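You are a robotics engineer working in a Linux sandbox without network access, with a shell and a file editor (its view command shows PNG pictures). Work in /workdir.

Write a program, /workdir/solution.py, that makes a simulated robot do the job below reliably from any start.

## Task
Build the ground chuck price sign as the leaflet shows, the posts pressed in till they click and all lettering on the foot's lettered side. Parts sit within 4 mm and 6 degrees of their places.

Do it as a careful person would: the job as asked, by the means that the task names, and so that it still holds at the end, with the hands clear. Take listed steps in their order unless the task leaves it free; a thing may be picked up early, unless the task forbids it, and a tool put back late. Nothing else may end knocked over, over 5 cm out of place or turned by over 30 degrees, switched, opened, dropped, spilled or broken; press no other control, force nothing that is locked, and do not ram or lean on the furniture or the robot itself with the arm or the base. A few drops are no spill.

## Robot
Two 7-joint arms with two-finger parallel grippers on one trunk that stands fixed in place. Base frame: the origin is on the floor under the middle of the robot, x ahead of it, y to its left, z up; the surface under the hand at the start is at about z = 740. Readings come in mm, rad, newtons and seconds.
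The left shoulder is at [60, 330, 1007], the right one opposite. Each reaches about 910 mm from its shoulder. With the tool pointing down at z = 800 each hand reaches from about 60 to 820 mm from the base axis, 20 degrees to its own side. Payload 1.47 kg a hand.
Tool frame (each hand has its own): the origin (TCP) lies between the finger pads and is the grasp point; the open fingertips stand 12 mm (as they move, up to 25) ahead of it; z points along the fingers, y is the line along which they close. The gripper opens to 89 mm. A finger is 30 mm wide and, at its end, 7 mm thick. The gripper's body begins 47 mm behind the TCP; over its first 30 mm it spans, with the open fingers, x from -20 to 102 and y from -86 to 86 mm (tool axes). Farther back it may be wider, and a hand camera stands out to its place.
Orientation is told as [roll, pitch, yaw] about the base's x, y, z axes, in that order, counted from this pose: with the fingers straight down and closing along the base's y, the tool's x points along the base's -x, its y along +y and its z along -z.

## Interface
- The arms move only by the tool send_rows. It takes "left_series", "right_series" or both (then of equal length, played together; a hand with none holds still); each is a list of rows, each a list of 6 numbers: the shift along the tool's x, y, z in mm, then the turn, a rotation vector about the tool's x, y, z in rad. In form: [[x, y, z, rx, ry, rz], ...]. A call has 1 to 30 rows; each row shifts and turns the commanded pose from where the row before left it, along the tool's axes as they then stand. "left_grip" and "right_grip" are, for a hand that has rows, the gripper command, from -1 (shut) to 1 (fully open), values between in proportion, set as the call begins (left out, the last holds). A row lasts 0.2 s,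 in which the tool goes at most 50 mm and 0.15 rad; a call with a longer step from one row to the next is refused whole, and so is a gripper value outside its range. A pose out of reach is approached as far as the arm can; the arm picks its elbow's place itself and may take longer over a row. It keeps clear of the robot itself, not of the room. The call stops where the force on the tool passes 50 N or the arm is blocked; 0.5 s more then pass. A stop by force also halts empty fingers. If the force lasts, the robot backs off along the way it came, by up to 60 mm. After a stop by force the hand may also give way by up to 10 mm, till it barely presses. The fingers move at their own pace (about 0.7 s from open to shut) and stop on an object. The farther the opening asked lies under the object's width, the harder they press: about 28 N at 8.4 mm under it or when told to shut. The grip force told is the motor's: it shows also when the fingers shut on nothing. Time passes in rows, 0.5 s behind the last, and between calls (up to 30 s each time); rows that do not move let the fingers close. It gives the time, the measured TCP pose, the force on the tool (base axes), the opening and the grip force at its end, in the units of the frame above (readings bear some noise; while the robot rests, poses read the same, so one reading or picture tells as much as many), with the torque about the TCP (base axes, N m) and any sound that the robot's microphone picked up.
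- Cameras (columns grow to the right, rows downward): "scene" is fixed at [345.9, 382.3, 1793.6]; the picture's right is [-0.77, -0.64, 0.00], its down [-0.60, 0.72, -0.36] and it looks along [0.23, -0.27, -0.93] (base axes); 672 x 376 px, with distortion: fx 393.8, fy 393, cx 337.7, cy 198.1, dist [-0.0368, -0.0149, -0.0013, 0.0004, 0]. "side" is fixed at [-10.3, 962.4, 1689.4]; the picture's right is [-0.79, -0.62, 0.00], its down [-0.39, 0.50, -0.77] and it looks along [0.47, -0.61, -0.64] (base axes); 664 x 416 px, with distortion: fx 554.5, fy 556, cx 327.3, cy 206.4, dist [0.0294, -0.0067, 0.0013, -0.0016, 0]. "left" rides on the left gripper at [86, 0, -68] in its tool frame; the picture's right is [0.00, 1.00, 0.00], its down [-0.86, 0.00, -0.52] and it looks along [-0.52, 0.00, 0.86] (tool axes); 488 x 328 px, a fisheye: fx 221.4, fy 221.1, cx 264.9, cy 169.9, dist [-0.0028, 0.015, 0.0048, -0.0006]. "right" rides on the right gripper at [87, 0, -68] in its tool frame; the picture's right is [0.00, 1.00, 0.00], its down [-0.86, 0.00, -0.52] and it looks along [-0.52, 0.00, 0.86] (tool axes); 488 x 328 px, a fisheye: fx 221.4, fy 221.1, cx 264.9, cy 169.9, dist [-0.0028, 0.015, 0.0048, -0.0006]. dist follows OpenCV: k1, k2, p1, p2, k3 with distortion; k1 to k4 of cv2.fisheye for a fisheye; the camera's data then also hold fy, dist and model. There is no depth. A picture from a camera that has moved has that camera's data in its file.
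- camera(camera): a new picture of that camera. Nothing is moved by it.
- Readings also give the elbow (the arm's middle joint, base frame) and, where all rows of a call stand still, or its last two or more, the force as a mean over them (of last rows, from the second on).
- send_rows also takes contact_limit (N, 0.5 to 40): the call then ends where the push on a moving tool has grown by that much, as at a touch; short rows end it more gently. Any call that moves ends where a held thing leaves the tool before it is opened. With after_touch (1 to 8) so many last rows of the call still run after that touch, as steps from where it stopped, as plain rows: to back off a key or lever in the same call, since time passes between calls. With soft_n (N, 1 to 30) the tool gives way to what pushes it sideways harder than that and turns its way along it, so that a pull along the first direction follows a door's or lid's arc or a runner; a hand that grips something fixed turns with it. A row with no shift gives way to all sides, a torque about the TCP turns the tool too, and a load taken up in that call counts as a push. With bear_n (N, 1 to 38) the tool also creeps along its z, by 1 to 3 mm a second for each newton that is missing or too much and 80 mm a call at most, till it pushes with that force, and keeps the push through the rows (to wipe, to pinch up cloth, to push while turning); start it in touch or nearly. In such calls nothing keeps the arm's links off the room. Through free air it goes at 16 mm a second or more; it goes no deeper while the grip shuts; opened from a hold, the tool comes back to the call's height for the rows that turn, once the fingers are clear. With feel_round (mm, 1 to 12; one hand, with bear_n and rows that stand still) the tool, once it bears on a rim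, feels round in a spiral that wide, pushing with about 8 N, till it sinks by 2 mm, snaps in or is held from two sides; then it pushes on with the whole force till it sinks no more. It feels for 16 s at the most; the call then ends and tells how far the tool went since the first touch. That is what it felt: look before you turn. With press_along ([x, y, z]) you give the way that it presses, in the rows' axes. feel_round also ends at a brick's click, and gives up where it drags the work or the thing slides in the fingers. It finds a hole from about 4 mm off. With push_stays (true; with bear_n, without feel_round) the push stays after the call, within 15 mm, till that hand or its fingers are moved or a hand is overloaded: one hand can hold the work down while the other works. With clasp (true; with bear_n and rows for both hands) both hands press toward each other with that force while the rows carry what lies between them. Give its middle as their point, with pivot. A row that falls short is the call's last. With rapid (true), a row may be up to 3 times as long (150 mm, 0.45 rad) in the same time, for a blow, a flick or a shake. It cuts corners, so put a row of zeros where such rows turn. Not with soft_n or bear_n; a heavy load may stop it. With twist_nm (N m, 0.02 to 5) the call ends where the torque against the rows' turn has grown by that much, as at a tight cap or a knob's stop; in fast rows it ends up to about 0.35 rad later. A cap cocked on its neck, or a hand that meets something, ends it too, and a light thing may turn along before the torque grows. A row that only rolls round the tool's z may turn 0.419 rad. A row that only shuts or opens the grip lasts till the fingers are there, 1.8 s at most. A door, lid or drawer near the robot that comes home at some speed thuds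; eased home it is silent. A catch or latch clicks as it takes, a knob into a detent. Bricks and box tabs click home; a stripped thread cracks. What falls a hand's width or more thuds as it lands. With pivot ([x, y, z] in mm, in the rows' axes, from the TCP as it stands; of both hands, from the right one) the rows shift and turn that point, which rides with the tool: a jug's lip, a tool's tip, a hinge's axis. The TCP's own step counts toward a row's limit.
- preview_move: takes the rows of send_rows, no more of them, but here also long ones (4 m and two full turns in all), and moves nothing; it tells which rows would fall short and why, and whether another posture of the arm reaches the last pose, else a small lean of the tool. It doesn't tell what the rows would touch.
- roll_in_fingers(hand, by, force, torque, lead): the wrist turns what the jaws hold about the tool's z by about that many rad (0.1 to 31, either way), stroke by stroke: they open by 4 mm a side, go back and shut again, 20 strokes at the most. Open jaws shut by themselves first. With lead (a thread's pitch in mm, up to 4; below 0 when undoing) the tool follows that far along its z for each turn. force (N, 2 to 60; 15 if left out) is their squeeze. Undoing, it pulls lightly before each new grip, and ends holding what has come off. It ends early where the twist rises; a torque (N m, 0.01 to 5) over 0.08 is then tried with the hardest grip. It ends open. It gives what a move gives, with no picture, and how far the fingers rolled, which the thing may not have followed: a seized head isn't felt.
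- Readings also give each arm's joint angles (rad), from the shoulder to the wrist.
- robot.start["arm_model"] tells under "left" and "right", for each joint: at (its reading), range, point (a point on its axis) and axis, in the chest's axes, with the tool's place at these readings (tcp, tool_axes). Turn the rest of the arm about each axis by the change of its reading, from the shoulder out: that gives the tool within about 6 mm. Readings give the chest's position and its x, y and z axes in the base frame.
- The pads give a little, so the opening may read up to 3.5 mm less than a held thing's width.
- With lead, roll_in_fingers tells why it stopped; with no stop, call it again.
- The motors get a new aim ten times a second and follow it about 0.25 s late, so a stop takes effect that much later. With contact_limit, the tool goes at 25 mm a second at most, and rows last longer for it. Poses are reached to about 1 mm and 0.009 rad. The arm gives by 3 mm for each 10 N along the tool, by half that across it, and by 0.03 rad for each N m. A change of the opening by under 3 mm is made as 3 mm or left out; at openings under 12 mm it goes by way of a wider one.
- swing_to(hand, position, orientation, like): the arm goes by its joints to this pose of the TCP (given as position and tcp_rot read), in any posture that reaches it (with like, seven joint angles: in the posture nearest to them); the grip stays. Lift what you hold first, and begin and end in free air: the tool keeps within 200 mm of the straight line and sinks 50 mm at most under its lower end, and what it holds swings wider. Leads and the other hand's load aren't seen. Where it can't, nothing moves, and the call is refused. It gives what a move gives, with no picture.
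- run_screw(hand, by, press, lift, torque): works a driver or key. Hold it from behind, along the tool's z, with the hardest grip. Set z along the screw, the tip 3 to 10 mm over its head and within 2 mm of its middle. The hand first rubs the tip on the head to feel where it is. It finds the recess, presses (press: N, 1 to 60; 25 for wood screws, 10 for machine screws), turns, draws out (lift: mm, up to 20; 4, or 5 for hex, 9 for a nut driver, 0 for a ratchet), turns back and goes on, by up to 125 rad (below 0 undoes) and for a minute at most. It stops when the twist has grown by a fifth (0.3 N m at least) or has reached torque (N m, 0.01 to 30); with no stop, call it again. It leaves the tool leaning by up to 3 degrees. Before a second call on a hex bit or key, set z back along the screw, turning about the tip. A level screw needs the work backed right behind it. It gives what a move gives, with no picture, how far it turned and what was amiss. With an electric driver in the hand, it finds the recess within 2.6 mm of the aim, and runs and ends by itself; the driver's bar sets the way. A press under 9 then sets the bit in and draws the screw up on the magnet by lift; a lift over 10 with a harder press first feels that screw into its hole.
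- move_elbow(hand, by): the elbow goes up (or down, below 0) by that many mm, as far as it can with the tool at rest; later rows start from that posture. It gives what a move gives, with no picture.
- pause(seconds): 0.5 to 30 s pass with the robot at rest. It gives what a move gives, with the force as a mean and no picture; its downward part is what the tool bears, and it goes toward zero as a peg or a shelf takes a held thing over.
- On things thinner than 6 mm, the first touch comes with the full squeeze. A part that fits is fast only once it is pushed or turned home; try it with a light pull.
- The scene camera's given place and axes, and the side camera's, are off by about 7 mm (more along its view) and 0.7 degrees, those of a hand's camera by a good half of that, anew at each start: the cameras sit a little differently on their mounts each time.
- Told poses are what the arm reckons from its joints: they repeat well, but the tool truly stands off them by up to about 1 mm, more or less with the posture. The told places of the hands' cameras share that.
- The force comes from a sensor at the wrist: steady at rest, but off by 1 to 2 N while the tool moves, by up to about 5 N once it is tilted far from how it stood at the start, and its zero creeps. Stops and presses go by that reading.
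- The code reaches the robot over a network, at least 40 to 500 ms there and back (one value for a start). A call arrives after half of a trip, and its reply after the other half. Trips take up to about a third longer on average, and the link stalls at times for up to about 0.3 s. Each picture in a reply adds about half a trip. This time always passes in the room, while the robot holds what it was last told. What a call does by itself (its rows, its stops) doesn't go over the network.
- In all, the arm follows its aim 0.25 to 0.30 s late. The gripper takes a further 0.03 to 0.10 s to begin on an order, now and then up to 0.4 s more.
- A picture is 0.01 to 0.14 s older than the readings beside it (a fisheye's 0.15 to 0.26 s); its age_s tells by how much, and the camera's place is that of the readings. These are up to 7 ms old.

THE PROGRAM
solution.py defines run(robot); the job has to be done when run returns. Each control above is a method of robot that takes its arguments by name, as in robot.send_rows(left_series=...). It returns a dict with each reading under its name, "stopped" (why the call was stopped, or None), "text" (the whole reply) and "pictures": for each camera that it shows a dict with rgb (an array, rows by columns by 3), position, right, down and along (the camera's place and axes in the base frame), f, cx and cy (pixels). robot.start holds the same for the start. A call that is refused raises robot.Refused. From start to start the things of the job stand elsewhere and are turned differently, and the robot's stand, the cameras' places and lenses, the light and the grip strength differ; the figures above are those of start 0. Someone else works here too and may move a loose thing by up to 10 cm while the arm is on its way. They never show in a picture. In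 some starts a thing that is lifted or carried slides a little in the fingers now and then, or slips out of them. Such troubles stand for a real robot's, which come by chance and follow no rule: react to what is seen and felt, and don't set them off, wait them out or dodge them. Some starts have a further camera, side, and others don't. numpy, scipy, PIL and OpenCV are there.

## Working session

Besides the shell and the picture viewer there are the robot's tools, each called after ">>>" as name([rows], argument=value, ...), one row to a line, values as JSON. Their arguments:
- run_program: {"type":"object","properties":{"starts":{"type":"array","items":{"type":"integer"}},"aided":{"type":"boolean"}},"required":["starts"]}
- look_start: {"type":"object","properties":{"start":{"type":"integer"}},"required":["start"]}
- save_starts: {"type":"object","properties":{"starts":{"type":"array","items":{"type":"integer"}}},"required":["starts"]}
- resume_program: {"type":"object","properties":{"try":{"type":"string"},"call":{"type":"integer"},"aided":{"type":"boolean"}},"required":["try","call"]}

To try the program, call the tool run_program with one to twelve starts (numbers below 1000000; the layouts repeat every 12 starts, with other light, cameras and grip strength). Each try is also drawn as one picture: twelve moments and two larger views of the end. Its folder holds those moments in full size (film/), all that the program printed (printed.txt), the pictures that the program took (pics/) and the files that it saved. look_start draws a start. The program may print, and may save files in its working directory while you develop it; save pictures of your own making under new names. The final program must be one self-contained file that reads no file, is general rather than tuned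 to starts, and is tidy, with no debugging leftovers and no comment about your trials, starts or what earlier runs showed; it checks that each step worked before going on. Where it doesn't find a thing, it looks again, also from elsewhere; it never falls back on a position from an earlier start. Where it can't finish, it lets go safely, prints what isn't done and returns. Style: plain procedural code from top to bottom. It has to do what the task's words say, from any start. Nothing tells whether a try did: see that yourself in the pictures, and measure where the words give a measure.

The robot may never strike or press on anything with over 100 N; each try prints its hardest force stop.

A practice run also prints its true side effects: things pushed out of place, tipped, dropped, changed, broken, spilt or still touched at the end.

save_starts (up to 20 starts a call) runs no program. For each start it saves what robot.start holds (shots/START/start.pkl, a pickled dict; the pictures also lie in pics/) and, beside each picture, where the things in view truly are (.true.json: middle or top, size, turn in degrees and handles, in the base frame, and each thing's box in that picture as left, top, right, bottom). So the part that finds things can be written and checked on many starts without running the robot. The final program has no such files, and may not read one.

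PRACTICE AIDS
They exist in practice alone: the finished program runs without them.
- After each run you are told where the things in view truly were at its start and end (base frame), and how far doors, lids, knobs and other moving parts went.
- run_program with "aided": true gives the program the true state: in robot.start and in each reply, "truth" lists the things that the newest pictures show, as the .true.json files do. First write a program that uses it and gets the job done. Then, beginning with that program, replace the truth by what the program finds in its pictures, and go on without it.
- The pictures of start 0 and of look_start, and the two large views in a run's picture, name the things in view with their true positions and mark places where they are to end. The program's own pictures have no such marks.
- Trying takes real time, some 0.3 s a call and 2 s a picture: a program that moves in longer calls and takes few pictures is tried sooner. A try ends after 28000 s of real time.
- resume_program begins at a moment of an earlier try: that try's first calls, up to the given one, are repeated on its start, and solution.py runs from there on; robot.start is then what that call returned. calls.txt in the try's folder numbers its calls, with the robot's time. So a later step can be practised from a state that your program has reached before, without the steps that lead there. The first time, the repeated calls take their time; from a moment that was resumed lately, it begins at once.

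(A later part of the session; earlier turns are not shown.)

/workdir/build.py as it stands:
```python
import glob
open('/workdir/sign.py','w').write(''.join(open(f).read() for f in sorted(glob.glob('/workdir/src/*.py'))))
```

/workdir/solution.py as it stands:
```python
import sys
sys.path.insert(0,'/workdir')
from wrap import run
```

>>> run_program(starts=[72,73,74,75,76,77,78,79,80,81,82,83], aided=true)

```text
start 72: the program ran to its end; ended at 1330 s after 826 calls; force stops 0; side effects: none; picture: runs/022_start72/film.png
truly, at the start (base frame, mm): price rail middle [663.0, 366.0, 751.0], turned 91.0 degrees; dollar tile middle [381.0, -215.0, 746.0], turned 12.0 degrees; figure three tile middle [586.0, -316.0, 746.0], turned -175.0 degrees; point tile middle [588.0, -197.0, 772.0], turned -106.0 degrees; figure nine tile middle [710.0, 24.0, 746.0], turned -95.0 degrees; figure eight tile middle [730.0, -96.0, 746.0], turned 175.0 degrees; ground chuck panel middle [594.0, 387.0, 774.0], turned -87.0 degrees; cross bar middle [733.0, 433.0, 755.0], turned -88.0 degrees; offer flag middle [725.0, 142.0, 777.0], turned -111.0 degrees; grooved post middle [817.0, -51.0, 828.0], turned -82.0 degrees; grooved post middle [825.0, -110.0, 828.0], turned -82.0 degrees; figure four tile middle [528.0, -198.0, 781.0], turned -90.0 degrees; tile holder middle [528.0, -230.0, 750.0], turned -90.0 degrees; figure seven tile middle [633.0, -198.0, 781.0], turned -90.0 degrees; figure six tile middle [528.0, -326.0, 780.0], turned -90.0 degrees; tile holder middle [633.0, -230.0, 750.0], turned -90.0 degrees
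truly, at the end (base frame, mm): price rail middle [608.0, 100.0, 787.0], turned -90.0 degrees; dollar tile middle [608.0, 178.0, 818.0], turned -90.0 degrees; figure three tile middle [609.0, 139.0, 818.0], turned -90.0 degrees; point tile middle [609.0, 100.0, 818.0], turned -90.0 degrees; figure nine tile middle [609.0, 61.0, 818.0], turned -90.0 degrees; figure eight tile middle [609.0, 22.0, 818.0], turned -90.0 degrees; ground chuck panel middle [608.0, 99.0, 876.0], turned -90.0 degrees; cross bar middle [608.0, 101.0, 918.0], turned -90.0 degrees; offer flag middle [608.0, 100.0, 949.0], turned -90.0 degrees; grooved post middle [608.0, 215.0, 835.0], turned -90.0 degrees; grooved post middle [608.0, -15.0, 835.0], turned -90.0 degrees; ground round panel middle [508.0, 430.0, 774.0], turned -90.0 degrees; panel holder middle [508.0, 430.0, 748.0], turned -90.0 degrees; figure six tile middle [528.0, -326.0, 780.0], turned -90.0 degrees; panel holder middle [594.0, 387.0, 748.0], turned -87.0 degrees
Setback: the left hand missed the bar.
Setback: the bar has moved.
The sign is built.
calls 826 pics 160 real 1176 cpu 115 built 12

start 73: the program ran to its end; ended at 1381 s after 778 calls; force stops 0; side effects: none; picture: runs/022_start73/film.png
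truly, at the start (base frame, mm): price rail middle [688.0, 382.0, 751.0], turned 100.0 degrees; dollar tile middle [400.0, -152.0, 746.0], turned -87.0 degrees; figure three tile middle [681.0, -311.0, 746.0], turned 5.0 degrees; point tile middle [465.0, 12.0, 746.0], turned 100.0 degrees; figure nine tile middle [403.0, -106.0, 746.0], turned 119.0 degrees; figure eight tile middle [886.0, -245.0, 746.0], turned 137.0 degrees; ground chuck panel middle [606.0, 301.0, 774.0], turned -93.0 degrees; cross bar middle [746.0, 345.0, 755.0], turned -90.0 degrees; offer flag middle [727.0, -96.0, 777.0], turned -73.0 degrees; grooved post middle [738.0, -235.0, 828.0], turned -90.0 degrees; grooved post middle [738.0, -295.0, 828.0], turned -90.0 degrees; figure four tile middle [528.0, -298.0, 781.0], turned -90.0 degrees; tile holder middle [528.0, -330.0, 750.0], turned -90.0 degrees; figure seven tile middle [633.0, -298.0, 781.0], turned -90.0 degrees; figure six tile middle [528.0, -426.0, 780.0], turned -90.0 degrees; tile holder middle [633.0, -330.0, 750.0], turned -90.0 degrees
truly, at the end (base frame, mm): price rail middle [608.0, -1.0, 787.0], turned -90.0 degrees; dollar tile middle [609.0, 77.0, 818.0], turned -90.0 degrees; figure three tile middle [608.0, 39.0, 818.0], turned -91.0 degrees; point tile middle [608.0, 0.0, 818.0], turned -90.0 degrees; figure nine tile middle [608.0, -39.0, 818.0], turned -90.0 degrees; figure eight tile middle [608.0, -79.0, 818.0], turned -90.0 degrees; ground chuck panel middle [608.0, 0.0, 876.0], turned -90.0 degrees; cross bar middle [608.0, 0.0, 918.0], turned -90.0 degrees; offer flag middle [608.0, 0.0, 949.0], turned -90.0 degrees; grooved post middle [608.0, 115.0, 835.0], turned -90.0 degrees; grooved post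 middle [608.0, -115.0, 835.0], turned -90.0 degrees; figure six tile middle [528.0, -426.0, 780.0], turned -90.0 degrees; ground round panel middle [508.0, 330.0, 774.0], turned -90.0 degrees; panel holder middle [508.0, 330.0, 748.0], turned -90.0 degrees; figure four tile middle [528.0, -298.0, 781.0], turned -90.0 degrees; tile holder middle [528.0, -330.0, 750.0], turned -90.0 degrees
Setback: the left hand missed the rail.
The sign is built.
calls 778 pics 150 real 1178 cpu 109 built 12

start 74: the program ran to its end; ended at 1507 s after 867 calls; force stops 0; side effects: none; picture: runs/022_start74/film.png
truly, at the start (base frame, mm): price rail middle [676.0, 472.0, 751.0], turned -90.0 degrees; dollar tile middle [819.0, -206.0, 746.0], turned 147.0 degrees; figure three tile middle [625.0, -403.0, 772.0], turned 59.0 degrees; point tile middle [580.0, -252.0, 746.0], turned -167.0 degrees; figure nine tile middle [558.0, -439.0, 746.0], turned 47.0 degrees; figure eight tile middle [421.0, -7.0, 746.0], turned 179.0 degrees; ground chuck panel middle [599.0, 466.0, 774.0], turned -83.0 degrees; cross bar middle [735.0, 459.0, 755.0], turned -95.0 degrees; offer flag middle [742.0, 101.0, 777.0], turned -116.0 degrees; grooved post middle [732.0, -136.0, 828.0], turned -94.0 degrees; grooved post middle [728.0, -196.0, 828.0], turned -94.0 degrees; figure four tile middle [528.0, -198.0, 781.0], turned -90.0 degrees; figure six tile middle [528.0, -326.0, 780.0], turned -90.0 degrees; tile holder middle [528.0, -230.0, 750.0], turned -90.0 degrees; figure seven tile middle [633.0, -198.0, 781.0], turned -90.0 degrees; tile holder middle [633.0, -230.0, 750.0], turned -90.0 degrees
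truly, at the end (base frame, mm): price rail middle [608.0, 101.0, 787.0], turned -90.0 degrees; dollar tile middle [609.0, 178.0, 818.0], turned -90.0 degrees; figure three tile middle [608.0, 140.0, 818.0], turned -90.0 degrees; point tile middle [609.0, 100.0, 818.0], turned -90.0 degrees; figure nine tile middle [609.0, 61.0, 818.0], turned -90.0 degrees; figure eight tile middle [609.0, 23.0, 818.0], turned -90.0 degrees; ground chuck panel middle [608.0, 100.0, 876.0], turned -90.0 degrees; cross bar middle [608.0, 101.0, 918.0], turned -90.0 degrees; offer flag middle [608.0, 101.0, 949.0], turned -90.0 degrees; grooved post middle [608.0, 215.0, 835.0], turned -90.0 degrees; grooved post middle [608.0, -15.0, 835.0], turned -90.0 degrees; ground round panel middle [508.0, 430.0, 774.0], turned -90.0 degrees; panel holder middle [508.0, 430.0, 748.0], turned -90.0 degrees; figure six tile middle [528.0, -326.0, 780.0], turned -90.0 degrees; panel holder middle [599.0, 466.0, 748.0], turned -83.0 degrees
Setback: the left hand missed the rail.
Setback: the rail has moved.
Setback: the rail slipped out of the left hand.
Setback: the rail is not in its seat.
Setback: the panel has slid in the fingers.
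The sign is built.
calls 867 pics 176 real 1255 cpu 127 built 12

start 75: the program ran to its end; ended at 1393 s after 823 calls; force stops 0; side effects: none; picture: runs/022_start75/film.png
truly, at the start (base frame, mm): price rail middle [693.0, 395.0, 751.0], turned 101.0 degrees; dollar tile middle [423.0, -86.0, 746.0], turned 120.0 degrees; figure three tile middle [383.0, -342.0, 746.0], turned -72.0 degrees; point tile middle [815.0, -1.0, 746.0], turned -48.0 degrees; figure nine tile middle [457.0, 52.0, 746.0], turned 122.0 degrees; figure eight tile middle [631.0, -562.0, 746.0], turned 102.0 degrees; ground chuck panel middle [607.0, 333.0, 774.0], turned -83.0 degrees; cross bar middle [754.0, 362.0, 755.0], turned -91.0 degrees; offer flag middle [718.0, 12.0, 777.0], turned -100.0 degrees; grooved post middle [726.0, -179.0, 828.0], turned -75.0 degrees; grooved post middle [741.0, -237.0, 828.0], turned -75.0 degrees; figure four tile middle [528.0, -298.0, 781.0], turned -90.0 degrees; figure seven tile middle [633.0, -298.0, 781.0], turned -90.0 degrees; tile holder middle [528.0, -330.0, 750.0], turned -90.0 degrees; tile holder middle [633.0, -330.0, 750.0], turned -90.0 degrees; sign foot middle [608.0, 0.0, 758.0], turned -90.0 degrees
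truly, at the end (base frame, mm): price rail middle [608.0, 0.0, 787.0], turned -90.0 degrees; dollar tile middle [609.0, 78.0, 818.0], turned -90.0 degrees; figure three tile middle [609.0, 39.0, 818.0], turned -90.0 degrees; point tile middle [609.0, 0.0, 818.0], turned -90.0 degrees; figure nine tile middle [609.0, -39.0, 818.0], turned -90.0 degrees; figure eight tile middle [608.0, -78.0, 818.0], turned -90.0 degrees; ground chuck panel middle [608.0, -1.0, 876.0], turned -90.0 degrees; cross bar middle [608.0, 0.0, 918.0], turned -90.0 degrees; offer flag middle [608.0, 0.0, 949.0], turned -90.0 degrees; grooved post middle [608.0, 115.0, 835.0], turned 90.0 degrees; grooved post middle [608.0, -115.0, 835.0], turned -90.0 degrees; figure six tile middle [528.0, -426.0, 780.0], turned -90.0 degrees; ground round panel middle [508.0, 330.0, 774.0], turned -90.0 degrees; panel holder middle [508.0, 330.0, 748.0], turned -90.0 degrees; figure four tile middle [528.0, -298.0, 781.0], turned -90.0 degrees; tile holder middle [528.0, -330.0, 750.0], turned -90.0 degrees
The sign is built.
calls 823 pics 159 real 1191 cpu 130 built 12

start 76: the program ran to its end; ended at 1161 s after 688 calls; force stops 0; side effects: none; picture: runs/022_start76/film.png
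truly, at the start (base frame, mm): price rail middle [652.0, 280.0, 751.0], turned -94.0 degrees; dollar tile middle [426.0, -289.0, 746.0], turned 7.0 degrees; figure three tile middle [588.0, -310.0, 772.0], turned 51.0 degrees; point tile middle [566.0, -520.0, 746.0], turned 126.0 degrees; figure nine tile middle [849.0, -278.0, 746.0], turned -128.0 degrees; figure eight tile middle [330.0, -70.0, 746.0], turned -44.0 degrees; ground chuck panel middle [583.0, 282.0, 774.0], turned -87.0 degrees; cross bar middle [730.0, 313.0, 755.0], turned -92.0 degrees; offer flag middle [724.0, 78.0, 777.0], turned -112.0 degrees; grooved post middle [720.0, -252.0, 828.0], turned -94.0 degrees; grooved post middle [716.0, -312.0, 828.0], turned -94.0 degrees; figure four tile middle [528.0, -298.0, 781.0], turned -90.0 degrees; figure seven tile middle [633.0, -298.0, 781.0], turned -90.0 degrees; tile holder middle [528.0, -330.0, 750.0], turned -90.0 degrees; figure six tile middle [528.0, -426.0, 780.0], turned -90.0 degrees; tile holder middle [633.0, -330.0, 750.0], turned -90.0 degrees
truly, at the end (base frame, mm): price rail middle [608.0, 0.0, 787.0], turned -90.0 degrees; dollar tile middle [609.0, 78.0, 818.0], turned -90.0 degrees; figure three tile middle [609.0, 39.0, 818.0], turned -90.0 degrees; point tile middle [608.0, 0.0, 818.0], turned -90.0 degrees; figure nine tile middle [608.0, -39.0, 818.0], turned -90.0 degrees; figure eight tile middle [608.0, -78.0, 818.0], turned -90.0 degrees; ground chuck panel middle [608.0, 0.0, 876.0], turned -90.0 degrees; cross bar middle [608.0, 1.0, 918.0], turned -90.0 degrees; offer flag middle [609.0, 0.0, 949.0], turned -90.0 degrees; grooved post middle [608.0, 115.0, 835.0], turned -90.0 degrees; grooved post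 middle [608.0, -115.0, 835.0], turned -90.0 degrees; figure six tile middle [528.0, -426.0, 780.0], turned -90.0 degrees; ground round panel middle [508.0, 330.0, 774.0], turned -90.0 degrees; panel holder middle [508.0, 330.0, 748.0], turned -90.0 degrees; figure four tile middle [528.0, -298.0, 781.0], turned -90.0 degrees; tile holder middle [528.0, -330.0, 750.0], turned -90.0 degrees
The sign is built.
calls 688 pics 138 real 1026 cpu 84 built 12

start 77: the program ran to its end; ended at 1177 s after 718 calls; force stops 0; side effects: none; picture: runs/022_start77/film.png
truly, at the start (base frame, mm): price rail middle [681.0, 385.0, 751.0], turned -87.0 degrees; dollar tile middle [633.0, -61.0, 746.0], turned -95.0 degrees; figure three tile middle [404.0, -212.0, 746.0], turned 6.0 degrees; point tile middle [461.0, 53.0, 746.0], turned -63.0 degrees; figure nine tile middle [688.0, -413.0, 746.0], turned 162.0 degrees; figure eight tile middle [413.0, -95.0, 746.0], turned -167.0 degrees; ground chuck panel middle [596.0, 446.0, 774.0], turned -82.0 degrees; cross bar middle [740.0, 426.0, 755.0], turned -95.0 degrees; offer flag middle [724.0, 174.0, 777.0], turned -87.0 degrees; grooved post middle [845.0, -14.0, 828.0], turned -93.0 degrees; grooved post middle [842.0, -74.0, 828.0], turned -93.0 degrees; ground round panel middle [508.0, 430.0, 774.0], turned -90.0 degrees; panel holder middle [508.0, 430.0, 748.0], turned -90.0 degrees; panel holder middle [596.0, 446.0, 748.0], turned -82.0 degrees; figure four tile middle [528.0, -198.0, 781.0], turned -90.0 degrees; sign foot middle [608.0, 100.0, 758.0], turned -90.0 degrees
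truly, at the end (base frame, mm): price rail middle [608.0, 100.0, 787.0], turned -90.0 degrees; dollar tile middle [609.0, 178.0, 818.0], turned -90.0 degrees; figure three tile middle [608.0, 140.0, 818.0], turned -90.0 degrees; point tile middle [608.0, 100.0, 818.0], turned -90.0 degrees; figure nine tile middle [608.0, 62.0, 818.0], turned -90.0 degrees; figure eight tile middle [609.0, 22.0, 818.0], turned -90.0 degrees; ground chuck panel middle [608.0, 101.0, 876.0], turned -90.0 degrees; cross bar middle [608.0, 101.0, 918.0], turned -90.0 degrees; offer flag middle [608.0, 100.0, 949.0], turned -90.0 degrees; grooved post middle [608.0, 215.0, 835.0], turned -90.0 degrees; grooved post middle [608.0, -15.0, 835.0], turned -90.0 degrees; ground round panel middle [508.0, 430.0, 774.0], turned -90.0 degrees; panel holder middle [508.0, 430.0, 748.0], turned -90.0 degrees; figure six tile middle [528.0, -326.0, 780.0], turned -90.0 degrees; panel holder middle [596.0, 446.0, 748.0], turned -82.0 degrees
The sign is built.
calls 718 pics 145 real 1094 cpu 114 built 12

start 78: the program ran to its end; ended at 1716 s after 1022 calls; force stops 0; side effects: none; picture: runs/022_start78/film.png
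truly, at the start (base frame, mm): price rail middle [670.0, 564.0, 751.0], turned 82.0 degrees; dollar tile middle [386.0, -45.0, 746.0], turned -111.0 degrees; figure three tile middle [731.0, 68.0, 746.0], turned -173.0 degrees; point tile middle [482.0, 255.0, 746.0], turned -171.0 degrees; figure nine tile middle [523.0, 133.0, 746.0], turned -9.0 degrees; figure eight tile middle [628.0, -337.0, 746.0], turned -76.0 degrees; ground chuck panel middle [592.0, 535.0, 774.0], turned -94.0 degrees; cross bar middle [739.0, 444.0, 755.0], turned -85.0 degrees; offer flag middle [723.0, 192.0, 777.0], turned -103.0 degrees; grooved post middle [763.0, -53.0, 828.0], turned -92.0 degrees; grooved post middle [761.0, -113.0, 828.0], turned -92.0 degrees; figure four tile middle [508.0, -134.0, 781.0], turned -80.0 degrees; tile holder middle [514.0, -165.0, 750.0], turned -80.0 degrees; figure seven tile middle [633.0, -98.0, 781.0], turned -90.0 degrees; figure six tile middle [531.0, -260.0, 780.0], turned -80.0 degrees; tile holder middle [633.0, -130.0, 750.0], turned -90.0 degrees
truly, at the end (base frame, mm): price rail middle [608.0, 200.0, 787.0], turned -90.0 degrees; dollar tile middle [609.0, 278.0, 818.0], turned -90.0 degrees; figure three tile middle [609.0, 238.0, 818.0], turned -90.0 degrees; point tile middle [609.0, 199.0, 818.0], turned -90.0 degrees; figure nine tile middle [609.0, 160.0, 818.0], turned -90.0 degrees; figure eight tile middle [609.0, 122.0, 818.0], turned -90.0 degrees; ground chuck panel middle [608.0, 199.0, 876.0], turned -90.0 degrees; cross bar middle [608.0, 200.0, 918.0], turned -90.0 degrees; offer flag middle [609.0, 199.0, 949.0], turned -90.0 degrees; grooved post middle [608.0, 315.0, 835.0], turned -90.0 degrees; grooved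 post middle [608.0, 85.0, 835.0], turned -90.0 degrees; ground round panel middle [508.0, 530.0, 774.0], turned -90.0 degrees; panel holder middle [508.0, 530.0, 748.0], turned -90.0 degrees; panel holder middle [592.0, 535.0, 748.0], turned -94.0 degrees
Setback: the post has slid in the fingers.
Setback: the tile slipped out of the left hand.
Setback: the tile is not in its seat.
Setback: the right hand missed the tile.
Setback: the right hand missed the tile.
Setback: the tile slipped out of the right hand.
The sign is built.
calls 1022 pics 199 real 1397 cpu 153 built 12

start 79: the program ran to its end; ended at 1664 s after 908 calls; force stops 0; side effects: none; picture: runs/022_start79/film.png
truly, at the start (base frame, mm): price rail middle [679.0, 275.0, 751.0], turned -84.0 degrees; dollar tile middle [461.0, -58.0, 746.0], turned -129.0 degrees; figure three tile middle [374.0, -109.0, 746.0], turned 27.0 degrees; point tile middle [361.0, -344.0, 746.0], turned 124.0 degrees; figure nine tile middle [716.0, -60.0, 746.0], turned -167.0 degrees; figure eight tile middle [702.0, -247.0, 746.0], turned 3.0 degrees; ground chuck panel middle [608.0, 356.0, 774.0], turned -87.0 degrees; cross bar middle [734.0, 300.0, 755.0], turned -87.0 degrees; offer flag middle [722.0, 59.0, 777.0], turned -96.0 degrees; grooved post middle [844.0, -182.0, 828.0], turned -108.0 degrees; grooved post middle [826.0, -239.0, 828.0], turned -108.0 degrees; figure four tile middle [528.0, -298.0, 781.0], turned -90.0 degrees; ground round panel middle [508.0, 330.0, 774.0], turned -90.0 degrees; tile holder middle [528.0, -330.0, 750.0], turned -90.0 degrees; figure seven tile middle [633.0, -298.0, 781.0], turned -90.0 degrees; panel holder middle [508.0, 330.0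, 748.0], turned -90.0 degrees
truly, at the end (base frame, mm): price rail middle [608.0, -1.0, 787.0], turned -90.0 degrees; dollar tile middle [609.0, 77.0, 818.0], turned -90.0 degrees; figure three tile middle [608.0, 39.0, 818.0], turned -90.0 degrees; point tile middle [609.0, -1.0, 818.0], turned -90.0 degrees; figure nine tile middle [609.0, -40.0, 818.0], turned -90.0 degrees; figure eight tile middle [608.0, -79.0, 818.0], turned -90.0 degrees; ground chuck panel middle [608.0, 0.0, 876.0], turned -90.0 degrees; cross bar middle [608.0, 1.0, 918.0], turned -90.0 degrees; offer flag middle [608.0, 0.0, 949.0], turned -90.0 degrees; grooved post middle [608.0, -115.0, 835.0], turned -90.0 degrees; grooved post middle [608.0, 115.0, 835.0], turned -90.0 degrees; figure six tile middle [528.0, -426.0, 780.0], turned -90.0 degrees; ground round panel middle [508.0, 330.0, 774.0], turned -90.0 degrees; panel holder middle [508.0, 330.0, 748.0], turned -90.0 degrees; figure four tile middle [528.0, -298.0, 781.0], turned -90.0 degrees; tile holder middle [528.0, -330.0, 750.0], turned -90.0 degrees
Setback: the rail slipped out of the left hand.
Setback: the tile slipped out of the right hand.
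The sign is built.
calls 908 pics 186 real 1341 cpu 136 built 12

start 80: the program ran to its end; ended at 1242 s after 728 calls; force stops 0; side effects: none; picture: runs/022_start80/film.png
truly, at the start (base frame, mm): price rail middle [671.0, 350.0, 751.0], turned -85.0 degrees; dollar tile middle [449.0, -221.0, 746.0], turned -23.0 degrees; figure three tile middle [608.0, -460.0, 746.0], turned 121.0 degrees; point tile middle [886.0, -160.0, 746.0], turned 22.0 degrees; figure nine tile middle [481.0, 90.0, 746.0], turned 146.0 degrees; figure eight tile middle [467.0, -319.0, 754.0], turned 64.0 degrees; ground chuck panel middle [592.0, 390.0, 774.0], turned -97.0 degrees; cross bar middle [765.0, 381.0, 755.0], turned 97.0 degrees; offer flag middle [755.0, 64.0, 777.0], turned -65.0 degrees; grooved post middle [724.0, -158.0, 828.0], turned -96.0 degrees; grooved post middle [718.0, -217.0, 828.0], turned -96.0 degrees; figure four tile middle [528.0, -248.0, 781.0], turned -90.0 degrees; ground round panel middle [508.0, 380.0, 774.0], turned -90.0 degrees; tile holder middle [528.0, -280.0, 750.0], turned -90.0 degrees; figure seven tile middle [633.0, -248.0, 781.0], turned -90.0 degrees; panel holder middle [508.0, 380.0, 748.0], turned -90.0 degrees
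truly, at the end (base frame, mm): price rail middle [608.0, 50.0, 787.0], turned -90.0 degrees; dollar tile middle [609.0, 129.0, 818.0], turned -90.0 degrees; figure three tile middle [609.0, 89.0, 818.0], turned -90.0 degrees; point tile middle [609.0, 50.0, 818.0], turned -90.0 degrees; figure nine tile middle [609.0, 11.0, 818.0], turned -90.0 degrees; figure eight tile middle [609.0, -28.0, 818.0], turned -90.0 degrees; ground chuck panel middle [608.0, 50.0, 876.0], turned -90.0 degrees; cross bar middle [608.0, 51.0, 918.0], turned 90.0 degrees; offer flag middle [608.0, 51.0, 949.0], turned -90.0 degrees; grooved post middle [608.0, 165.0, 835.0], turned -90.0 degrees; grooved post middle [608.0, -65.0, 835.0], turned -90.0 degrees; ground round panel middle [508.0, 380.0, 774.0], turned -90.0 degrees; figure six tile middle [528.0, -376.0, 780.0], turned -90.0 degrees; panel holder middle [508.0, 380.0, 748.0], turned -90.0 degrees; panel holder middle [592.0, 390.0, 748.0], turned -97.0 degrees
The sign is built.
calls 728 pics 146 real 1102 cpu 95 built 12

start 81: the program ran to its end; ended at 1451 s after 728 calls; force stops 0; side effects: none; picture: runs/022_start81/film.png
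truly, at the start (base frame, mm): price rail middle [682.0, 355.0, 751.0], turned -90.0 degrees; dollar tile middle [714.0, -49.0, 746.0], turned -88.0 degrees; figure three tile middle [909.0, -189.0, 746.0], turned 159.0 degrees; point tile middle [426.0, 34.0, 746.0], turned 96.0 degrees; figure nine tile middle [420.0, -73.0, 746.0], turned 172.0 degrees; figure eight tile middle [498.0, -36.0, 746.0], turned -63.0 degrees; ground chuck panel middle [614.0, 330.0, 774.0], turned -94.0 degrees; cross bar middle [747.0, 417.0, 755.0], turned -83.0 degrees; offer flag middle [732.0, 91.0, 777.0], turned -100.0 degrees; grooved post middle [726.0, -276.0, 828.0], turned -84.0 degrees; grooved post middle [733.0, -336.0, 828.0], turned -84.0 degrees; figure four tile middle [528.0, -298.0, 781.0], turned -90.0 degrees; ground round panel middle [508.0, 330.0, 774.0], turned -90.0 degrees; tile holder middle [528.0, -330.0, 750.0], turned -90.0 degrees; figure seven tile middle [633.0, -298.0, 781.0], turned -90.0 degrees; panel holder middle [508.0, 330.0, 748.0], turned -90.0 degrees
truly, at the end (base frame, mm): price rail middle [608.0, 0.0, 787.0], turned -90.0 degrees; dollar tile middle [609.0, 78.0, 818.0], turned -90.0 degrees; figure three tile middle [609.0, 39.0, 818.0], turned -90.0 degrees; point tile middle [609.0, 0.0, 818.0], turned -90.0 degrees; figure nine tile middle [609.0, -39.0, 818.0], turned -90.0 degrees; figure eight tile middle [609.0, -77.0, 818.0], turned -90.0 degrees; ground chuck panel middle [608.0, 0.0, 876.0], turned -90.0 degrees; cross bar middle [608.0, 1.0, 918.0], turned -90.0 degrees; offer flag middle [608.0, 0.0, 949.0], turned -90.0 degrees; grooved post middle [608.0, 115.0, 835.0], turned -90.0 degrees; grooved post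 middle [608.0, -115.0, 835.0], turned -90.0 degrees; figure six tile middle [528.0, -426.0, 780.0], turned -90.0 degrees; ground round panel middle [508.0, 330.0, 774.0], turned -90.0 degrees; panel holder middle [508.0, 330.0, 748.0], turned -90.0 degrees; figure four tile middle [528.0, -298.0, 781.0], turned -90.0 degrees; tile holder middle [528.0, -330.0, 750.0], turned -90.0 degrees
The sign is built.
calls 728 pics 144 real 1176 cpu 109 built 12

start 82: the program ran to its end; ended at 1456 s after 812 calls; force stops 0; side effects: none; picture: runs/022_start82/film.png
truly, at the start (base frame, mm): price rail middle [695.0, 331.0, 751.0], turned -95.0 degrees; dollar tile middle [515.0, -543.0, 746.0], turned -113.0 degrees; figure three tile middle [339.0, -83.0, 746.0], turned 33.0 degrees; point tile middle [858.0, -182.0, 746.0], turned 175.0 degrees; figure nine tile middle [481.0, -127.0, 746.0], turned 83.0 degrees; figure eight tile middle [718.0, -146.0, 746.0], turned 136.0 degrees; ground chuck panel middle [611.0, 301.0, 774.0], turned -99.0 degrees; cross bar middle [755.0, 375.0, 755.0], turned 92.0 degrees; offer flag middle [760.0, 37.0, 777.0], turned -109.0 degrees; grooved post middle [707.0, -291.0, 828.0], turned -82.0 degrees; grooved post middle [715.0, -350.0, 828.0], turned -82.0 degrees; ground round panel middle [508.0, 330.0, 774.0], turned -90.0 degrees; figure four tile middle [528.0, -298.0, 781.0], turned -90.0 degrees; panel holder middle [508.0, 330.0, 748.0], turned -90.0 degrees; tile holder middle [528.0, -330.0, 750.0], turned -90.0 degrees; panel holder middle [611.0, 301.0, 748.0], turned -99.0 degrees
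truly, at the end (base frame, mm): price rail middle [608.0, 0.0, 787.0], turned -90.0 degrees; dollar tile middle [609.0, 78.0, 818.0], turned -90.0 degrees; figure three tile middle [609.0, 39.0, 818.0], turned -90.0 degrees; point tile middle [609.0, 1.0, 818.0], turned -90.0 degrees; figure nine tile middle [609.0, -38.0, 818.0], turned -90.0 degrees; figure eight tile middle [609.0, -77.0, 818.0], turned -90.0 degrees; ground chuck panel middle [608.0, 1.0, 876.0], turned -90.0 degrees; cross bar middle [608.0, 0.0, 918.0], turned 90.0 degrees; offer flag middle [608.0, 0.0, 949.0], turned -90.0 degrees; grooved post middle [608.0, 115.0, 835.0], turned 90.0 degrees; grooved post middle [608.0, -115.0, 835.0], turned -90.0 degrees; figure six tile middle [528.0, -426.0, 780.0], turned -90.0 degrees; ground round panel middle [508.0, 330.0, 774.0], turned -90.0 degrees; panel holder middle [508.0, 330.0, 748.0], turned -90.0 degrees; figure four tile middle [528.0, -298.0, 781.0], turned -90.0 degrees; tile holder middle [528.0, -330.0, 750.0], turned -90.0 degrees
Setback: the tile has slid in the fingers.
Setback: the tile slipped out of the right hand.
The sign is built.
calls 812 pics 167 real 1230 cpu 112 built 12

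start 83: the program ran to its end; ended at 1852 s after 906 calls; force stops 0; side effects: none; picture: runs/022_start83/film.png
truly, at the start (base frame, mm): price rail middle [676.0, 470.0, 751.0], turned 97.0 degrees; dollar tile middle [471.0, 242.0, 746.0], turned -145.0 degrees; figure three tile middle [592.0, -22.0, 746.0], turned 85.0 degrees; point tile middle [455.0, 27.0, 746.0], turned 74.0 degrees; figure nine tile middle [579.0, -149.0, 746.0], turned 166.0 degrees; figure eight tile middle [432.0, -199.0, 746.0], turned -42.0 degrees; ground chuck panel middle [593.0, 464.0, 774.0], turned -91.0 degrees; cross bar middle [754.0, 454.0, 755.0], turned -88.0 degrees; offer flag middle [727.0, 169.0, 777.0], turned -114.0 degrees; grooved post middle [819.0, -16.0, 828.0], turned -98.0 degrees; grooved post middle [811.0, -76.0, 828.0], turned -98.0 degrees; figure four tile middle [528.0, -148.0, 781.0], turned -90.0 degrees; tile holder middle [528.0, -180.0, 750.0], turned -90.0 degrees; figure six tile middle [528.0, -276.0, 780.0], turned -90.0 degrees; figure seven tile middle [633.0, -148.0, 781.0], turned -90.0 degrees; tile holder middle [633.0, -180.0, 750.0], turned -90.0 degrees
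truly, at the end (base frame, mm): price rail middle [608.0, 149.0, 787.0], turned -90.0 degrees; dollar tile middle [608.0, 227.0, 818.0], turned -90.0 degrees; figure three tile middle [608.0, 188.0, 818.0], turned -90.0 degrees; point tile middle [608.0, 150.0, 818.0], turned -90.0 degrees; figure nine tile middle [608.0, 110.0, 818.0], turned -90.0 degrees; figure eight tile middle [608.0, 71.0, 818.0], turned -90.0 degrees; ground chuck panel middle [608.0, 149.0, 876.0], turned -90.0 degrees; cross bar middle [608.0, 150.0, 918.0], turned -90.0 degrees; offer flag middle [608.0, 149.0, 949.0], turned -90.0 degrees; grooved post middle [608.0, 35.0, 835.0], turned -90.0 degrees; grooved post middle [608.0, 265.0, 835.0], turned -90.0 degrees; ground round panel middle [508.0, 480.0, 774.0], turned -90.0 degrees; panel holder middle [508.0, 480.0, 748.0], turned -90.0 degrees; panel holder middle [593.0, 464.0, 748.0], turned -91.0 degrees; figure six tile middle [528.0, -276.0, 780.0], turned -90.0 degrees
Setback: the right hand missed the tile.
Setback: the post has moved.
Setback: the post slipped out of the right hand.
The sign is built.
calls 906 pics 176 real 1432 cpu 144 built 12
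```

View /workdir/runs/022_start83/film.png

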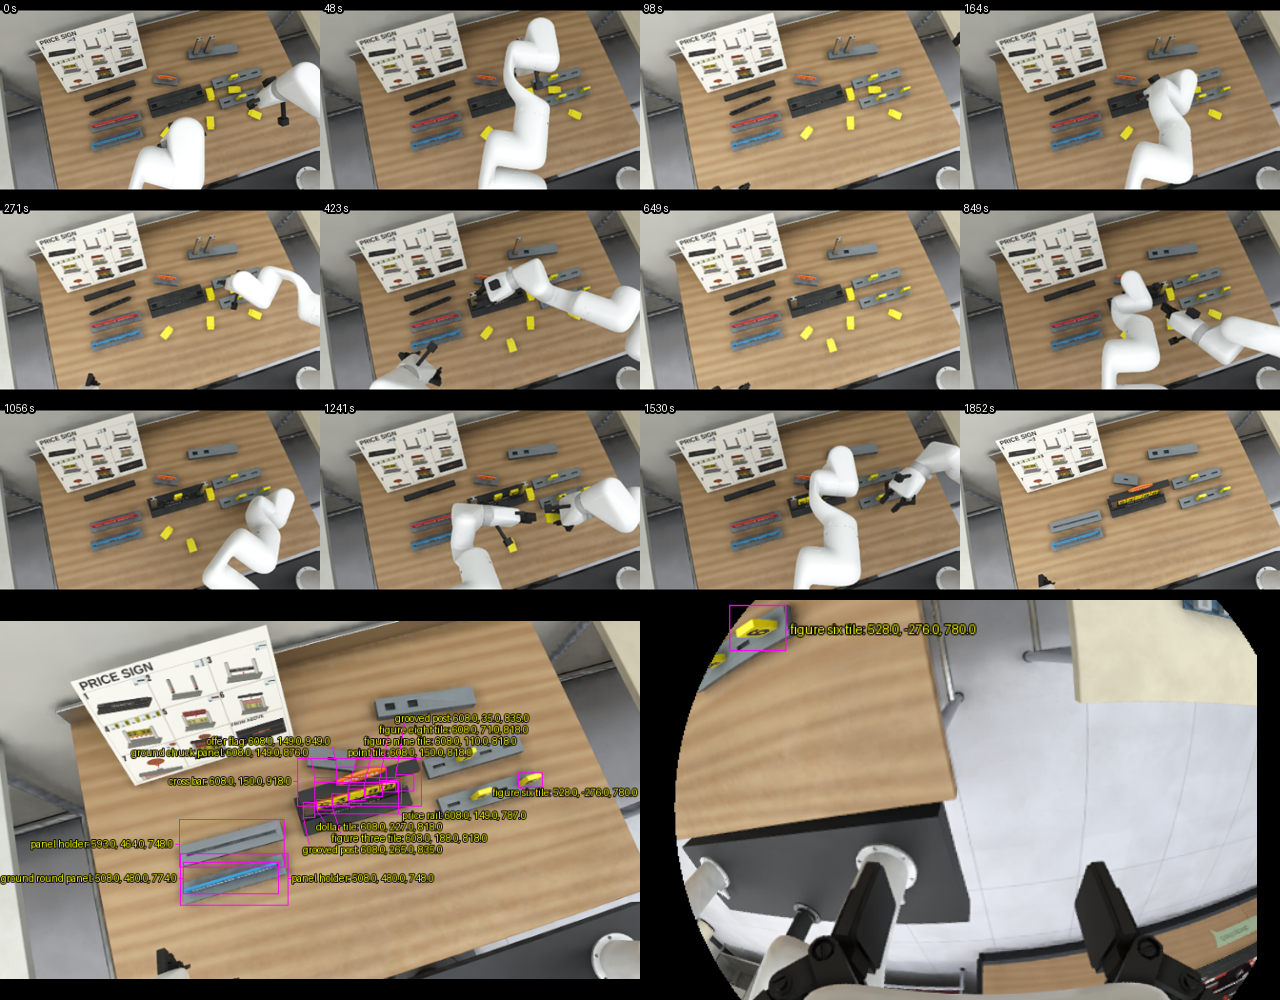

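```bash
cd /workdir && cat src/a_geometry.py src/b_shapes.py
```

```text
"""Builds the ground chuck price sign with two arms and their hand cameras.

Lengths are in mm, angles in rad, poses are 4 x 4 matrices in the base frame. A part's own frame has
X along its width, Y through its thickness and Z up from its lower end; its lettering faces -Y.
"""
from itertools import chain, product
from types import SimpleNamespace as Record

import cv2
import numpy as np
from numpy.linalg import inv, norm
from scipy import ndimage
from scipy.sparse import csgraph
from scipy.spatial.transform import Rotation

HANDS = ('left', 'right')
OTHER = {'left': 'right', 'right': 'left'}
TABLE = 740.0
OPEN = 88.8
X, Y, Z = np.eye(3)

S = Record()  # what the robot knows at present; filled in by begin()


class Setback(Exception):
    """A step did not work out and has to be tried anew."""


# ---------------------------------------------------------------- poses and boxes

def pose(at=(0, 0, 0), turn=(0, 0, 0)):
    """Poses from places and rotation vectors."""
    at, turn = np.broadcast_arrays(np.asarray(at, float), np.asarray(turn, float))
    T = np.zeros((at.size // 3, 4, 4))
    T[:, :3, :3] = Rotation.from_rotvec(np.array(turn).reshape(-1, 3)).as_matrix()
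    T[:, :3, 3] = at.reshape(-1, 3)
    T[:, 3, 3] = 1
    return T.reshape(at.shape[:-1] + (4, 4))


def axes_pose(at, x, y, z):
    T = np.eye(4)
    T[:3] = np.c_[x, y, z, at]
    return T


def put(T, points):
    return points @ T[..., :3, :3].swapaxes(-1, -2) + T[..., None, :3, 3]


def step_between(A, B):
    """The shift and turn, in A's axes, that lead from A to B."""
    D = inv(A) @ B
    return np.r_[D[:3, 3], Rotation.from_matrix(D[:3, :3]).as_rotvec()]


def unit(v):
    return v / np.maximum(norm(v, axis=-1, keepdims=True), 1e-9)


FACING_AWAY = pose(turn=np.pi * Z)
POINTING_DOWN = pose(turn=np.pi * Y)


def box(x, y, z):
    """A box from a width or a span per axis: its pose, then a row of half sizes and a rounding radius."""
    spans = np.array([(-s / 2, s / 2) if np.isscalar(s) else s for s in (x, y, z)], float)
    return np.vstack([pose(spans.mean(1)), np.r_[np.ptp(spans, axis=1) / 2, 0]])


def rods(a, b, radius):
    """Rounded boxes along the stretches from a to b."""
    z = unit(b - a)
    x = unit(np.cross(z, [0.31, 0.57, 0.76]))
    out = np.zeros(a.shape[:-1] + (5, 4))
    out[..., :3, :] = np.stack([x, np.cross(z, x), z, (a + b) / 2], -1)
    out[..., 3, 3] = 1
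    out[..., 4, 2] = norm(b - a, axis=-1) / 2
    out[..., 4, 3] = radius
    return out


def placed(T, boxes):
    frames = T[..., None, :, :] @ boxes[..., :4, :]
    return np.concatenate([frames, np.broadcast_to(boxes[..., 4:, :], frames.shape[:-2] + (1, 4))], -2)


def corners(boxes):
    signs = np.array(list(product((-1, 1), repeat=3)))
    return put(boxes[:, :4], signs * boxes[:, None, 4, :3]).reshape(-1, 3)


def distance_to(points, boxes):
    """Distances from points to boxes, with the boxes on the last axis; negative inside."""
    local = np.einsum('...mi,mij->...mj', points[..., None, :] - boxes[:, :3, 3], boxes[:, :3, :3])
    over = abs(local) - boxes[:, 4, :3]
    return norm(np.maximum(over, 0), axis=-1) + np.minimum(over.max(-1), 0) - boxes[:, 4, 3]


def gaps(a, b):
    """The widest separation of each pair of boxes along their 15 separating axes."""
    R = a[:, :3, :3].swapaxes(1, 2) @ b[:, :3, :3]
    d = np.einsum('ni,nij->nj', b[:, :3, 3] - a[:, :3, 3], a[:, :3, :3])
    own, theirs = np.broadcast_to(np.eye(3), R.shape), R.swapaxes(1, 2)
    crossed = np.cross(own[:, :, None], theirs[:, None]).reshape(-1, 9, 3)
    axes = np.concatenate([own, theirs, unit(crossed + 1e-6)], 1)
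    apart = abs(axes @ d[..., None]) - abs(axes) @ a[:, 4, :3, None] - abs(axes @ R) @ b[:, 4, :3, None]
    return apart.max((1, 2)) - a[:, 4, 3] - b[:, 4, 3]


def clearance(moving, fixed, most=30.0):
    """For each set of moving boxes, how far it stays from the fixed ones, up to `most`."""
    sets = moving.reshape((-1,) + moving.shape[-3:])
    out = np.full(len(sets), float(most))
    for first in range(0, len(sets) if len(fixed) else 0, 200):
        some = sets[first:first + 200]
        radius = norm(some[..., 4, :3], axis=-1) + some[..., 4, 3]
        n, k, m = np.nonzero(distance_to(some[..., :3, 3], fixed) - radius[..., None] < most)
        if len(n):
            np.minimum.at(out, first + n, gaps(some[n, k], fixed[m]))
    return out.reshape(moving.shape[:-3])


def blocked(eye, points, boxes, pad=0.0):
    """Which points have one of the boxes between them and the eye."""
    half = (boxes[:, 4, :3] + boxes[:, 4, 3:] + pad)[..., None]
    to_box = boxes[:, :3, :3].swapaxes(1, 2)
    start = to_box @ (eye - boxes[:, :3, 3])[..., None]
    way = to_box @ (points - eye).T + 1e-9
    t0, t1 = (-half - start) / way, (half - start) / way
    enter, leave = np.minimum(t0, t1).max(1), np.maximum(t0, t1).min(1)
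    return ((enter < leave) & (enter > 0) & (enter < 1)).any(0)


# ---------------------------------------------------------------- shapes of the parts and of the hand

def edge_rows(points, along, face_a, face_b, widths, is_rim=False):
    return [np.r_[p, along, face_a, face_b, widths, is_rim] for p in points]


def spread(half, step=4.0):
    """Places along an edge that keep off its corners."""
    return np.linspace(2 - half, half - 2, int(2 * half / step)) if half >= step else np.zeros(1)


def box_edges(boxes, outlined):
    """Points on the outer edges of the outlined boxes, with each edge's direction and its two faces."""
    rows = []
    for b, a, su, sv in product(outlined, range(3), (-1, 1), (-1, 1)):
        u, v, half = (a + 1) % 3, (a + 2) % 3, b[4, :3]
        along, face_u, face_v = b[:3, a], su * b[:3, u], sv * b[:3, v]
        points = b[:3, 3] + half[u] * face_u + half[v] * face_v + spread(half[a], max(4, half[a] / 14))[:, None] * along
        beside = points + 0.2 * np.array([face_u + face_v, face_u - face_v, face_v - face_u])[:, None]
        if half[a] > 2.7:
            free = distance_to(beside, boxes).min((0, 2)) > 0
            rows += edge_rows(points[free], along, face_u, face_v, 2 * half[[v, u]])
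    return rows


def rim_edges(x, z, width, depth):
    """Points on the rim of a pocket that opens upward."""
    rows = []
    for (out, along, reach, length), side in product(((X, Y, width, depth), (Y, X, depth, width)), (-1, 1)):
        points = [x, 0, z] + side * out * reach / 2 + spread(length / 2)[:, None] * along
        rows += edge_rows(points, along, Z, -side * out, (50, 50), True)
    return rows


def post_edges(half_groove, plug):
    """Points on the rims of the grooves up a post's narrow sides, and round the top of its black plug."""
    rows = []
    for x, y in product((-1, 1), repeat=2):
        rows += edge_rows([12 * x, half_groove * y, 0] + np.arange(plug + 4, 158, 8)[:, None] * Z, Z, x * X, -y * Y, (50, 50), True)
        rows += edge_rows([0, 9 * y, plug] + x * np.arange(1, 11, 3)[:, None] * X, X, y * Y, Z, (50, 50), True)
        rows += edge_rows([12 * x, 0, plug] + y * np.array([[5], [7]]) * Y, Y, x * X, Z, (50, 50), True)
    return rows


def oval_edges(width, height, middle, thickness):
    rows = []
    for a, side in product(np.radians(np.arange(-70, 251, 8)), (-1, 1)):
        point = [width / 2 * np.cos(a), side * thickness / 2, middle + height / 2 * np.sin(a)]
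        out = unit(np.array([height * np.cos(a), 0, width * np.sin(a)]))
        rows += edge_rows([point], np.cross(Y, out), side * Y, out, (height, thickness))
    return rows


def shape(colours, boxes, more_edges=(), outlined=slice(None), text=None):
    """A kind of thing. Its first box is its body; `text` spans its lettering as (half width, Z from, Z to)."""
    boxes = np.array(boxes)
    ends = corners(boxes)
    edges = np.array(box_edges(boxes, boxes[outlined]) + list(more_edges))
    return Record(colours=colours, boxes=boxes, edges=edges, text=text, middle=(ends.min(0) + ends.max(0)) / 2,
                  size=np.ptp(ends, axis=0))


SOCKETS = (-115, 115)
SLOTS = {'$': -78, '3': -39, '.': 0, '9': 39, '8': 78}
SHAPES = {
    'foot': shape(['black'], [box(270.6, 32, (12, 36)), box(280, 100, (0, 12))],
                  [row for x in SOCKETS for row in rim_edges(x, 34, 24.6, 18.6)], text=(65, 18, 30)),
    'post': shape(['grey', 'white', 'black'], [box(24, 18, (0, 161))], post_edges(3.4, 22)),
    'rail': shape(['black'], [box(204, 18, (0, 22)), box(218, 6, (3, 22))],
                  [row for x in SLOTS.values() for row in rim_edges(x, 20, 30.6, 6.6)], text=(55, 6, 16)),
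    'tile': shape(['yellow'], [box(36, 12, (12, 64)), box(30, 6, (0, 12))], text=(15, 15, 61)),
    'panel': shape(['red'], [box(218, 6, (0, 52))], text=(90, 17, 37)),
    'bar': shape(['black'], [box(264, 27, (0, 20)), box(37, 18.6, (20, 30))], rim_edges(0, 28, 20.6, 6.6)),
    'flag': shape(['orange'], [box(60, 6, (15.5, 50.5)), box(20, 6, (0, 11)), box(98, 6, (26, 40)), box(16, 6, (11, 55))],
                  oval_edges(104, 44, 33, 6), slice(1, 2), text=(36, 26, 39)),
    'spare panel': shape(['blue'], [box(218, 6, (0, 52))]),
    'tile holder': shape(['grey'], [box(260, 50, (0, 20))]),
    'post holder': shape(['grey'], [box(260, 50, (0, 28))]),
    'panel holder': shape(['grey'], [box(250, 50, (0, 16))]),
    'flag holder': shape(['grey'], [box(120, 50, (0, 20))]),
    'leaflet': shape(['white'], [box(420, 193, (0, 4)), *placed(pose(-96 * Y, -0.47 * X), box(420, (0, 2), (0, 297))[None])],
                     outlined=slice(1)),
}
# Where a part can be gripped: a block of it, and the axes along which the fingers may close on that block.
GRIP_BLOCKS = {
    'post': [(box(24, 18, (0, 161)), (0, 1))],
    'rail': [(box(204, 18, (0, 22)), (1, 2))],
    'tile': [(box(36, 12, (12, 64)), (0, 1)), (box(26, 12, (0, 64)), (2,))],
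    'panel': [(box(218, 6, (0, 52)), (1, 2))],
    'bar': [(box(264, 27, (0, 20)), (1,)), (box(26, 27, (0, 30)), (2,))],
    'flag': [(box(64, 6, (13, 53)), (1,)), (box(20, 6, (0, 55)), (2,))],
}
ROOM = np.array([box((150, 1100), 1800, (640, TABLE)), box((1010, 1100), 1800, (TABLE, 1600)),
                 box((-200, 150), 860, (640, 1000)), box((-130, 0), 130, (1000, 1900))])
NEAREST_LOAD = 230.0  # a held part is carried at least this far ahead, over the table
UNSEEN = box((250, 1010), 1600, (TABLE, TABLE + 180))[None]  # where things may stand before the table has been seen


def tip(gap):
    """How far the fingertips stand ahead of the TCP at this opening."""
    return np.sqrt(55 ** 2 - (gap / 2 - 9) ** 2) - 30


def hand_boxes(gap):
    """The gripper in its tool frame: the fingers first, then their links, the camera, the housing and a block on it."""
    g, t = gap / 2, tip(gap)
    fingers = [box(width, (side * (g + inner), side * (g + outer)), (t - back, t - front))
               for width, inner, outer, back, front in ((31, 0, 7.5, 40, 0), (31, 0, 12, 40, 14), (38, 1, 25, 58, 29))
               for side in (-1, 1)]
    links = [box(38, (side * 2, side * (g + 42)), (-77, t - 47)) for side in (-1, 1)]
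    body = [box((20, 103), 56, (-100, -47)), box(78, 112, (-155, -76)), box((-56, -30), 32, (-116, -80))]
    return np.array(fingers + links + body)
```

```bash
cd /workdir && grep -n -i -E "start [0-9]|trial|run [0-9]|earlier|debug|truth|pickle|open\(|TODO|print\(" sign.py
```

```text
2032:        print('Not sure: a post was pressed as hard as the hand may, but no click was heard.')
2157:        print(f'Setback: {setback}.')
2179:    print(f'Not sure: not seen in its seat: {", ".join(wrong)}.' if wrong else 'The sign is built.')
2186:            print('Not done:', ', '.join(kind for kind, _ in STEPS[number:]))
```

```bash
cd /workdir && python build.py && python tmp/lint.py && cp sign.py solution.py && cp sign.py tmp/final_v2.py && md5sum solution.py
```

```text
unused []
S unset set() lines 2194 longest 139
54fb25561569da60dde9c3f75e8bbf4c  solution.py
```

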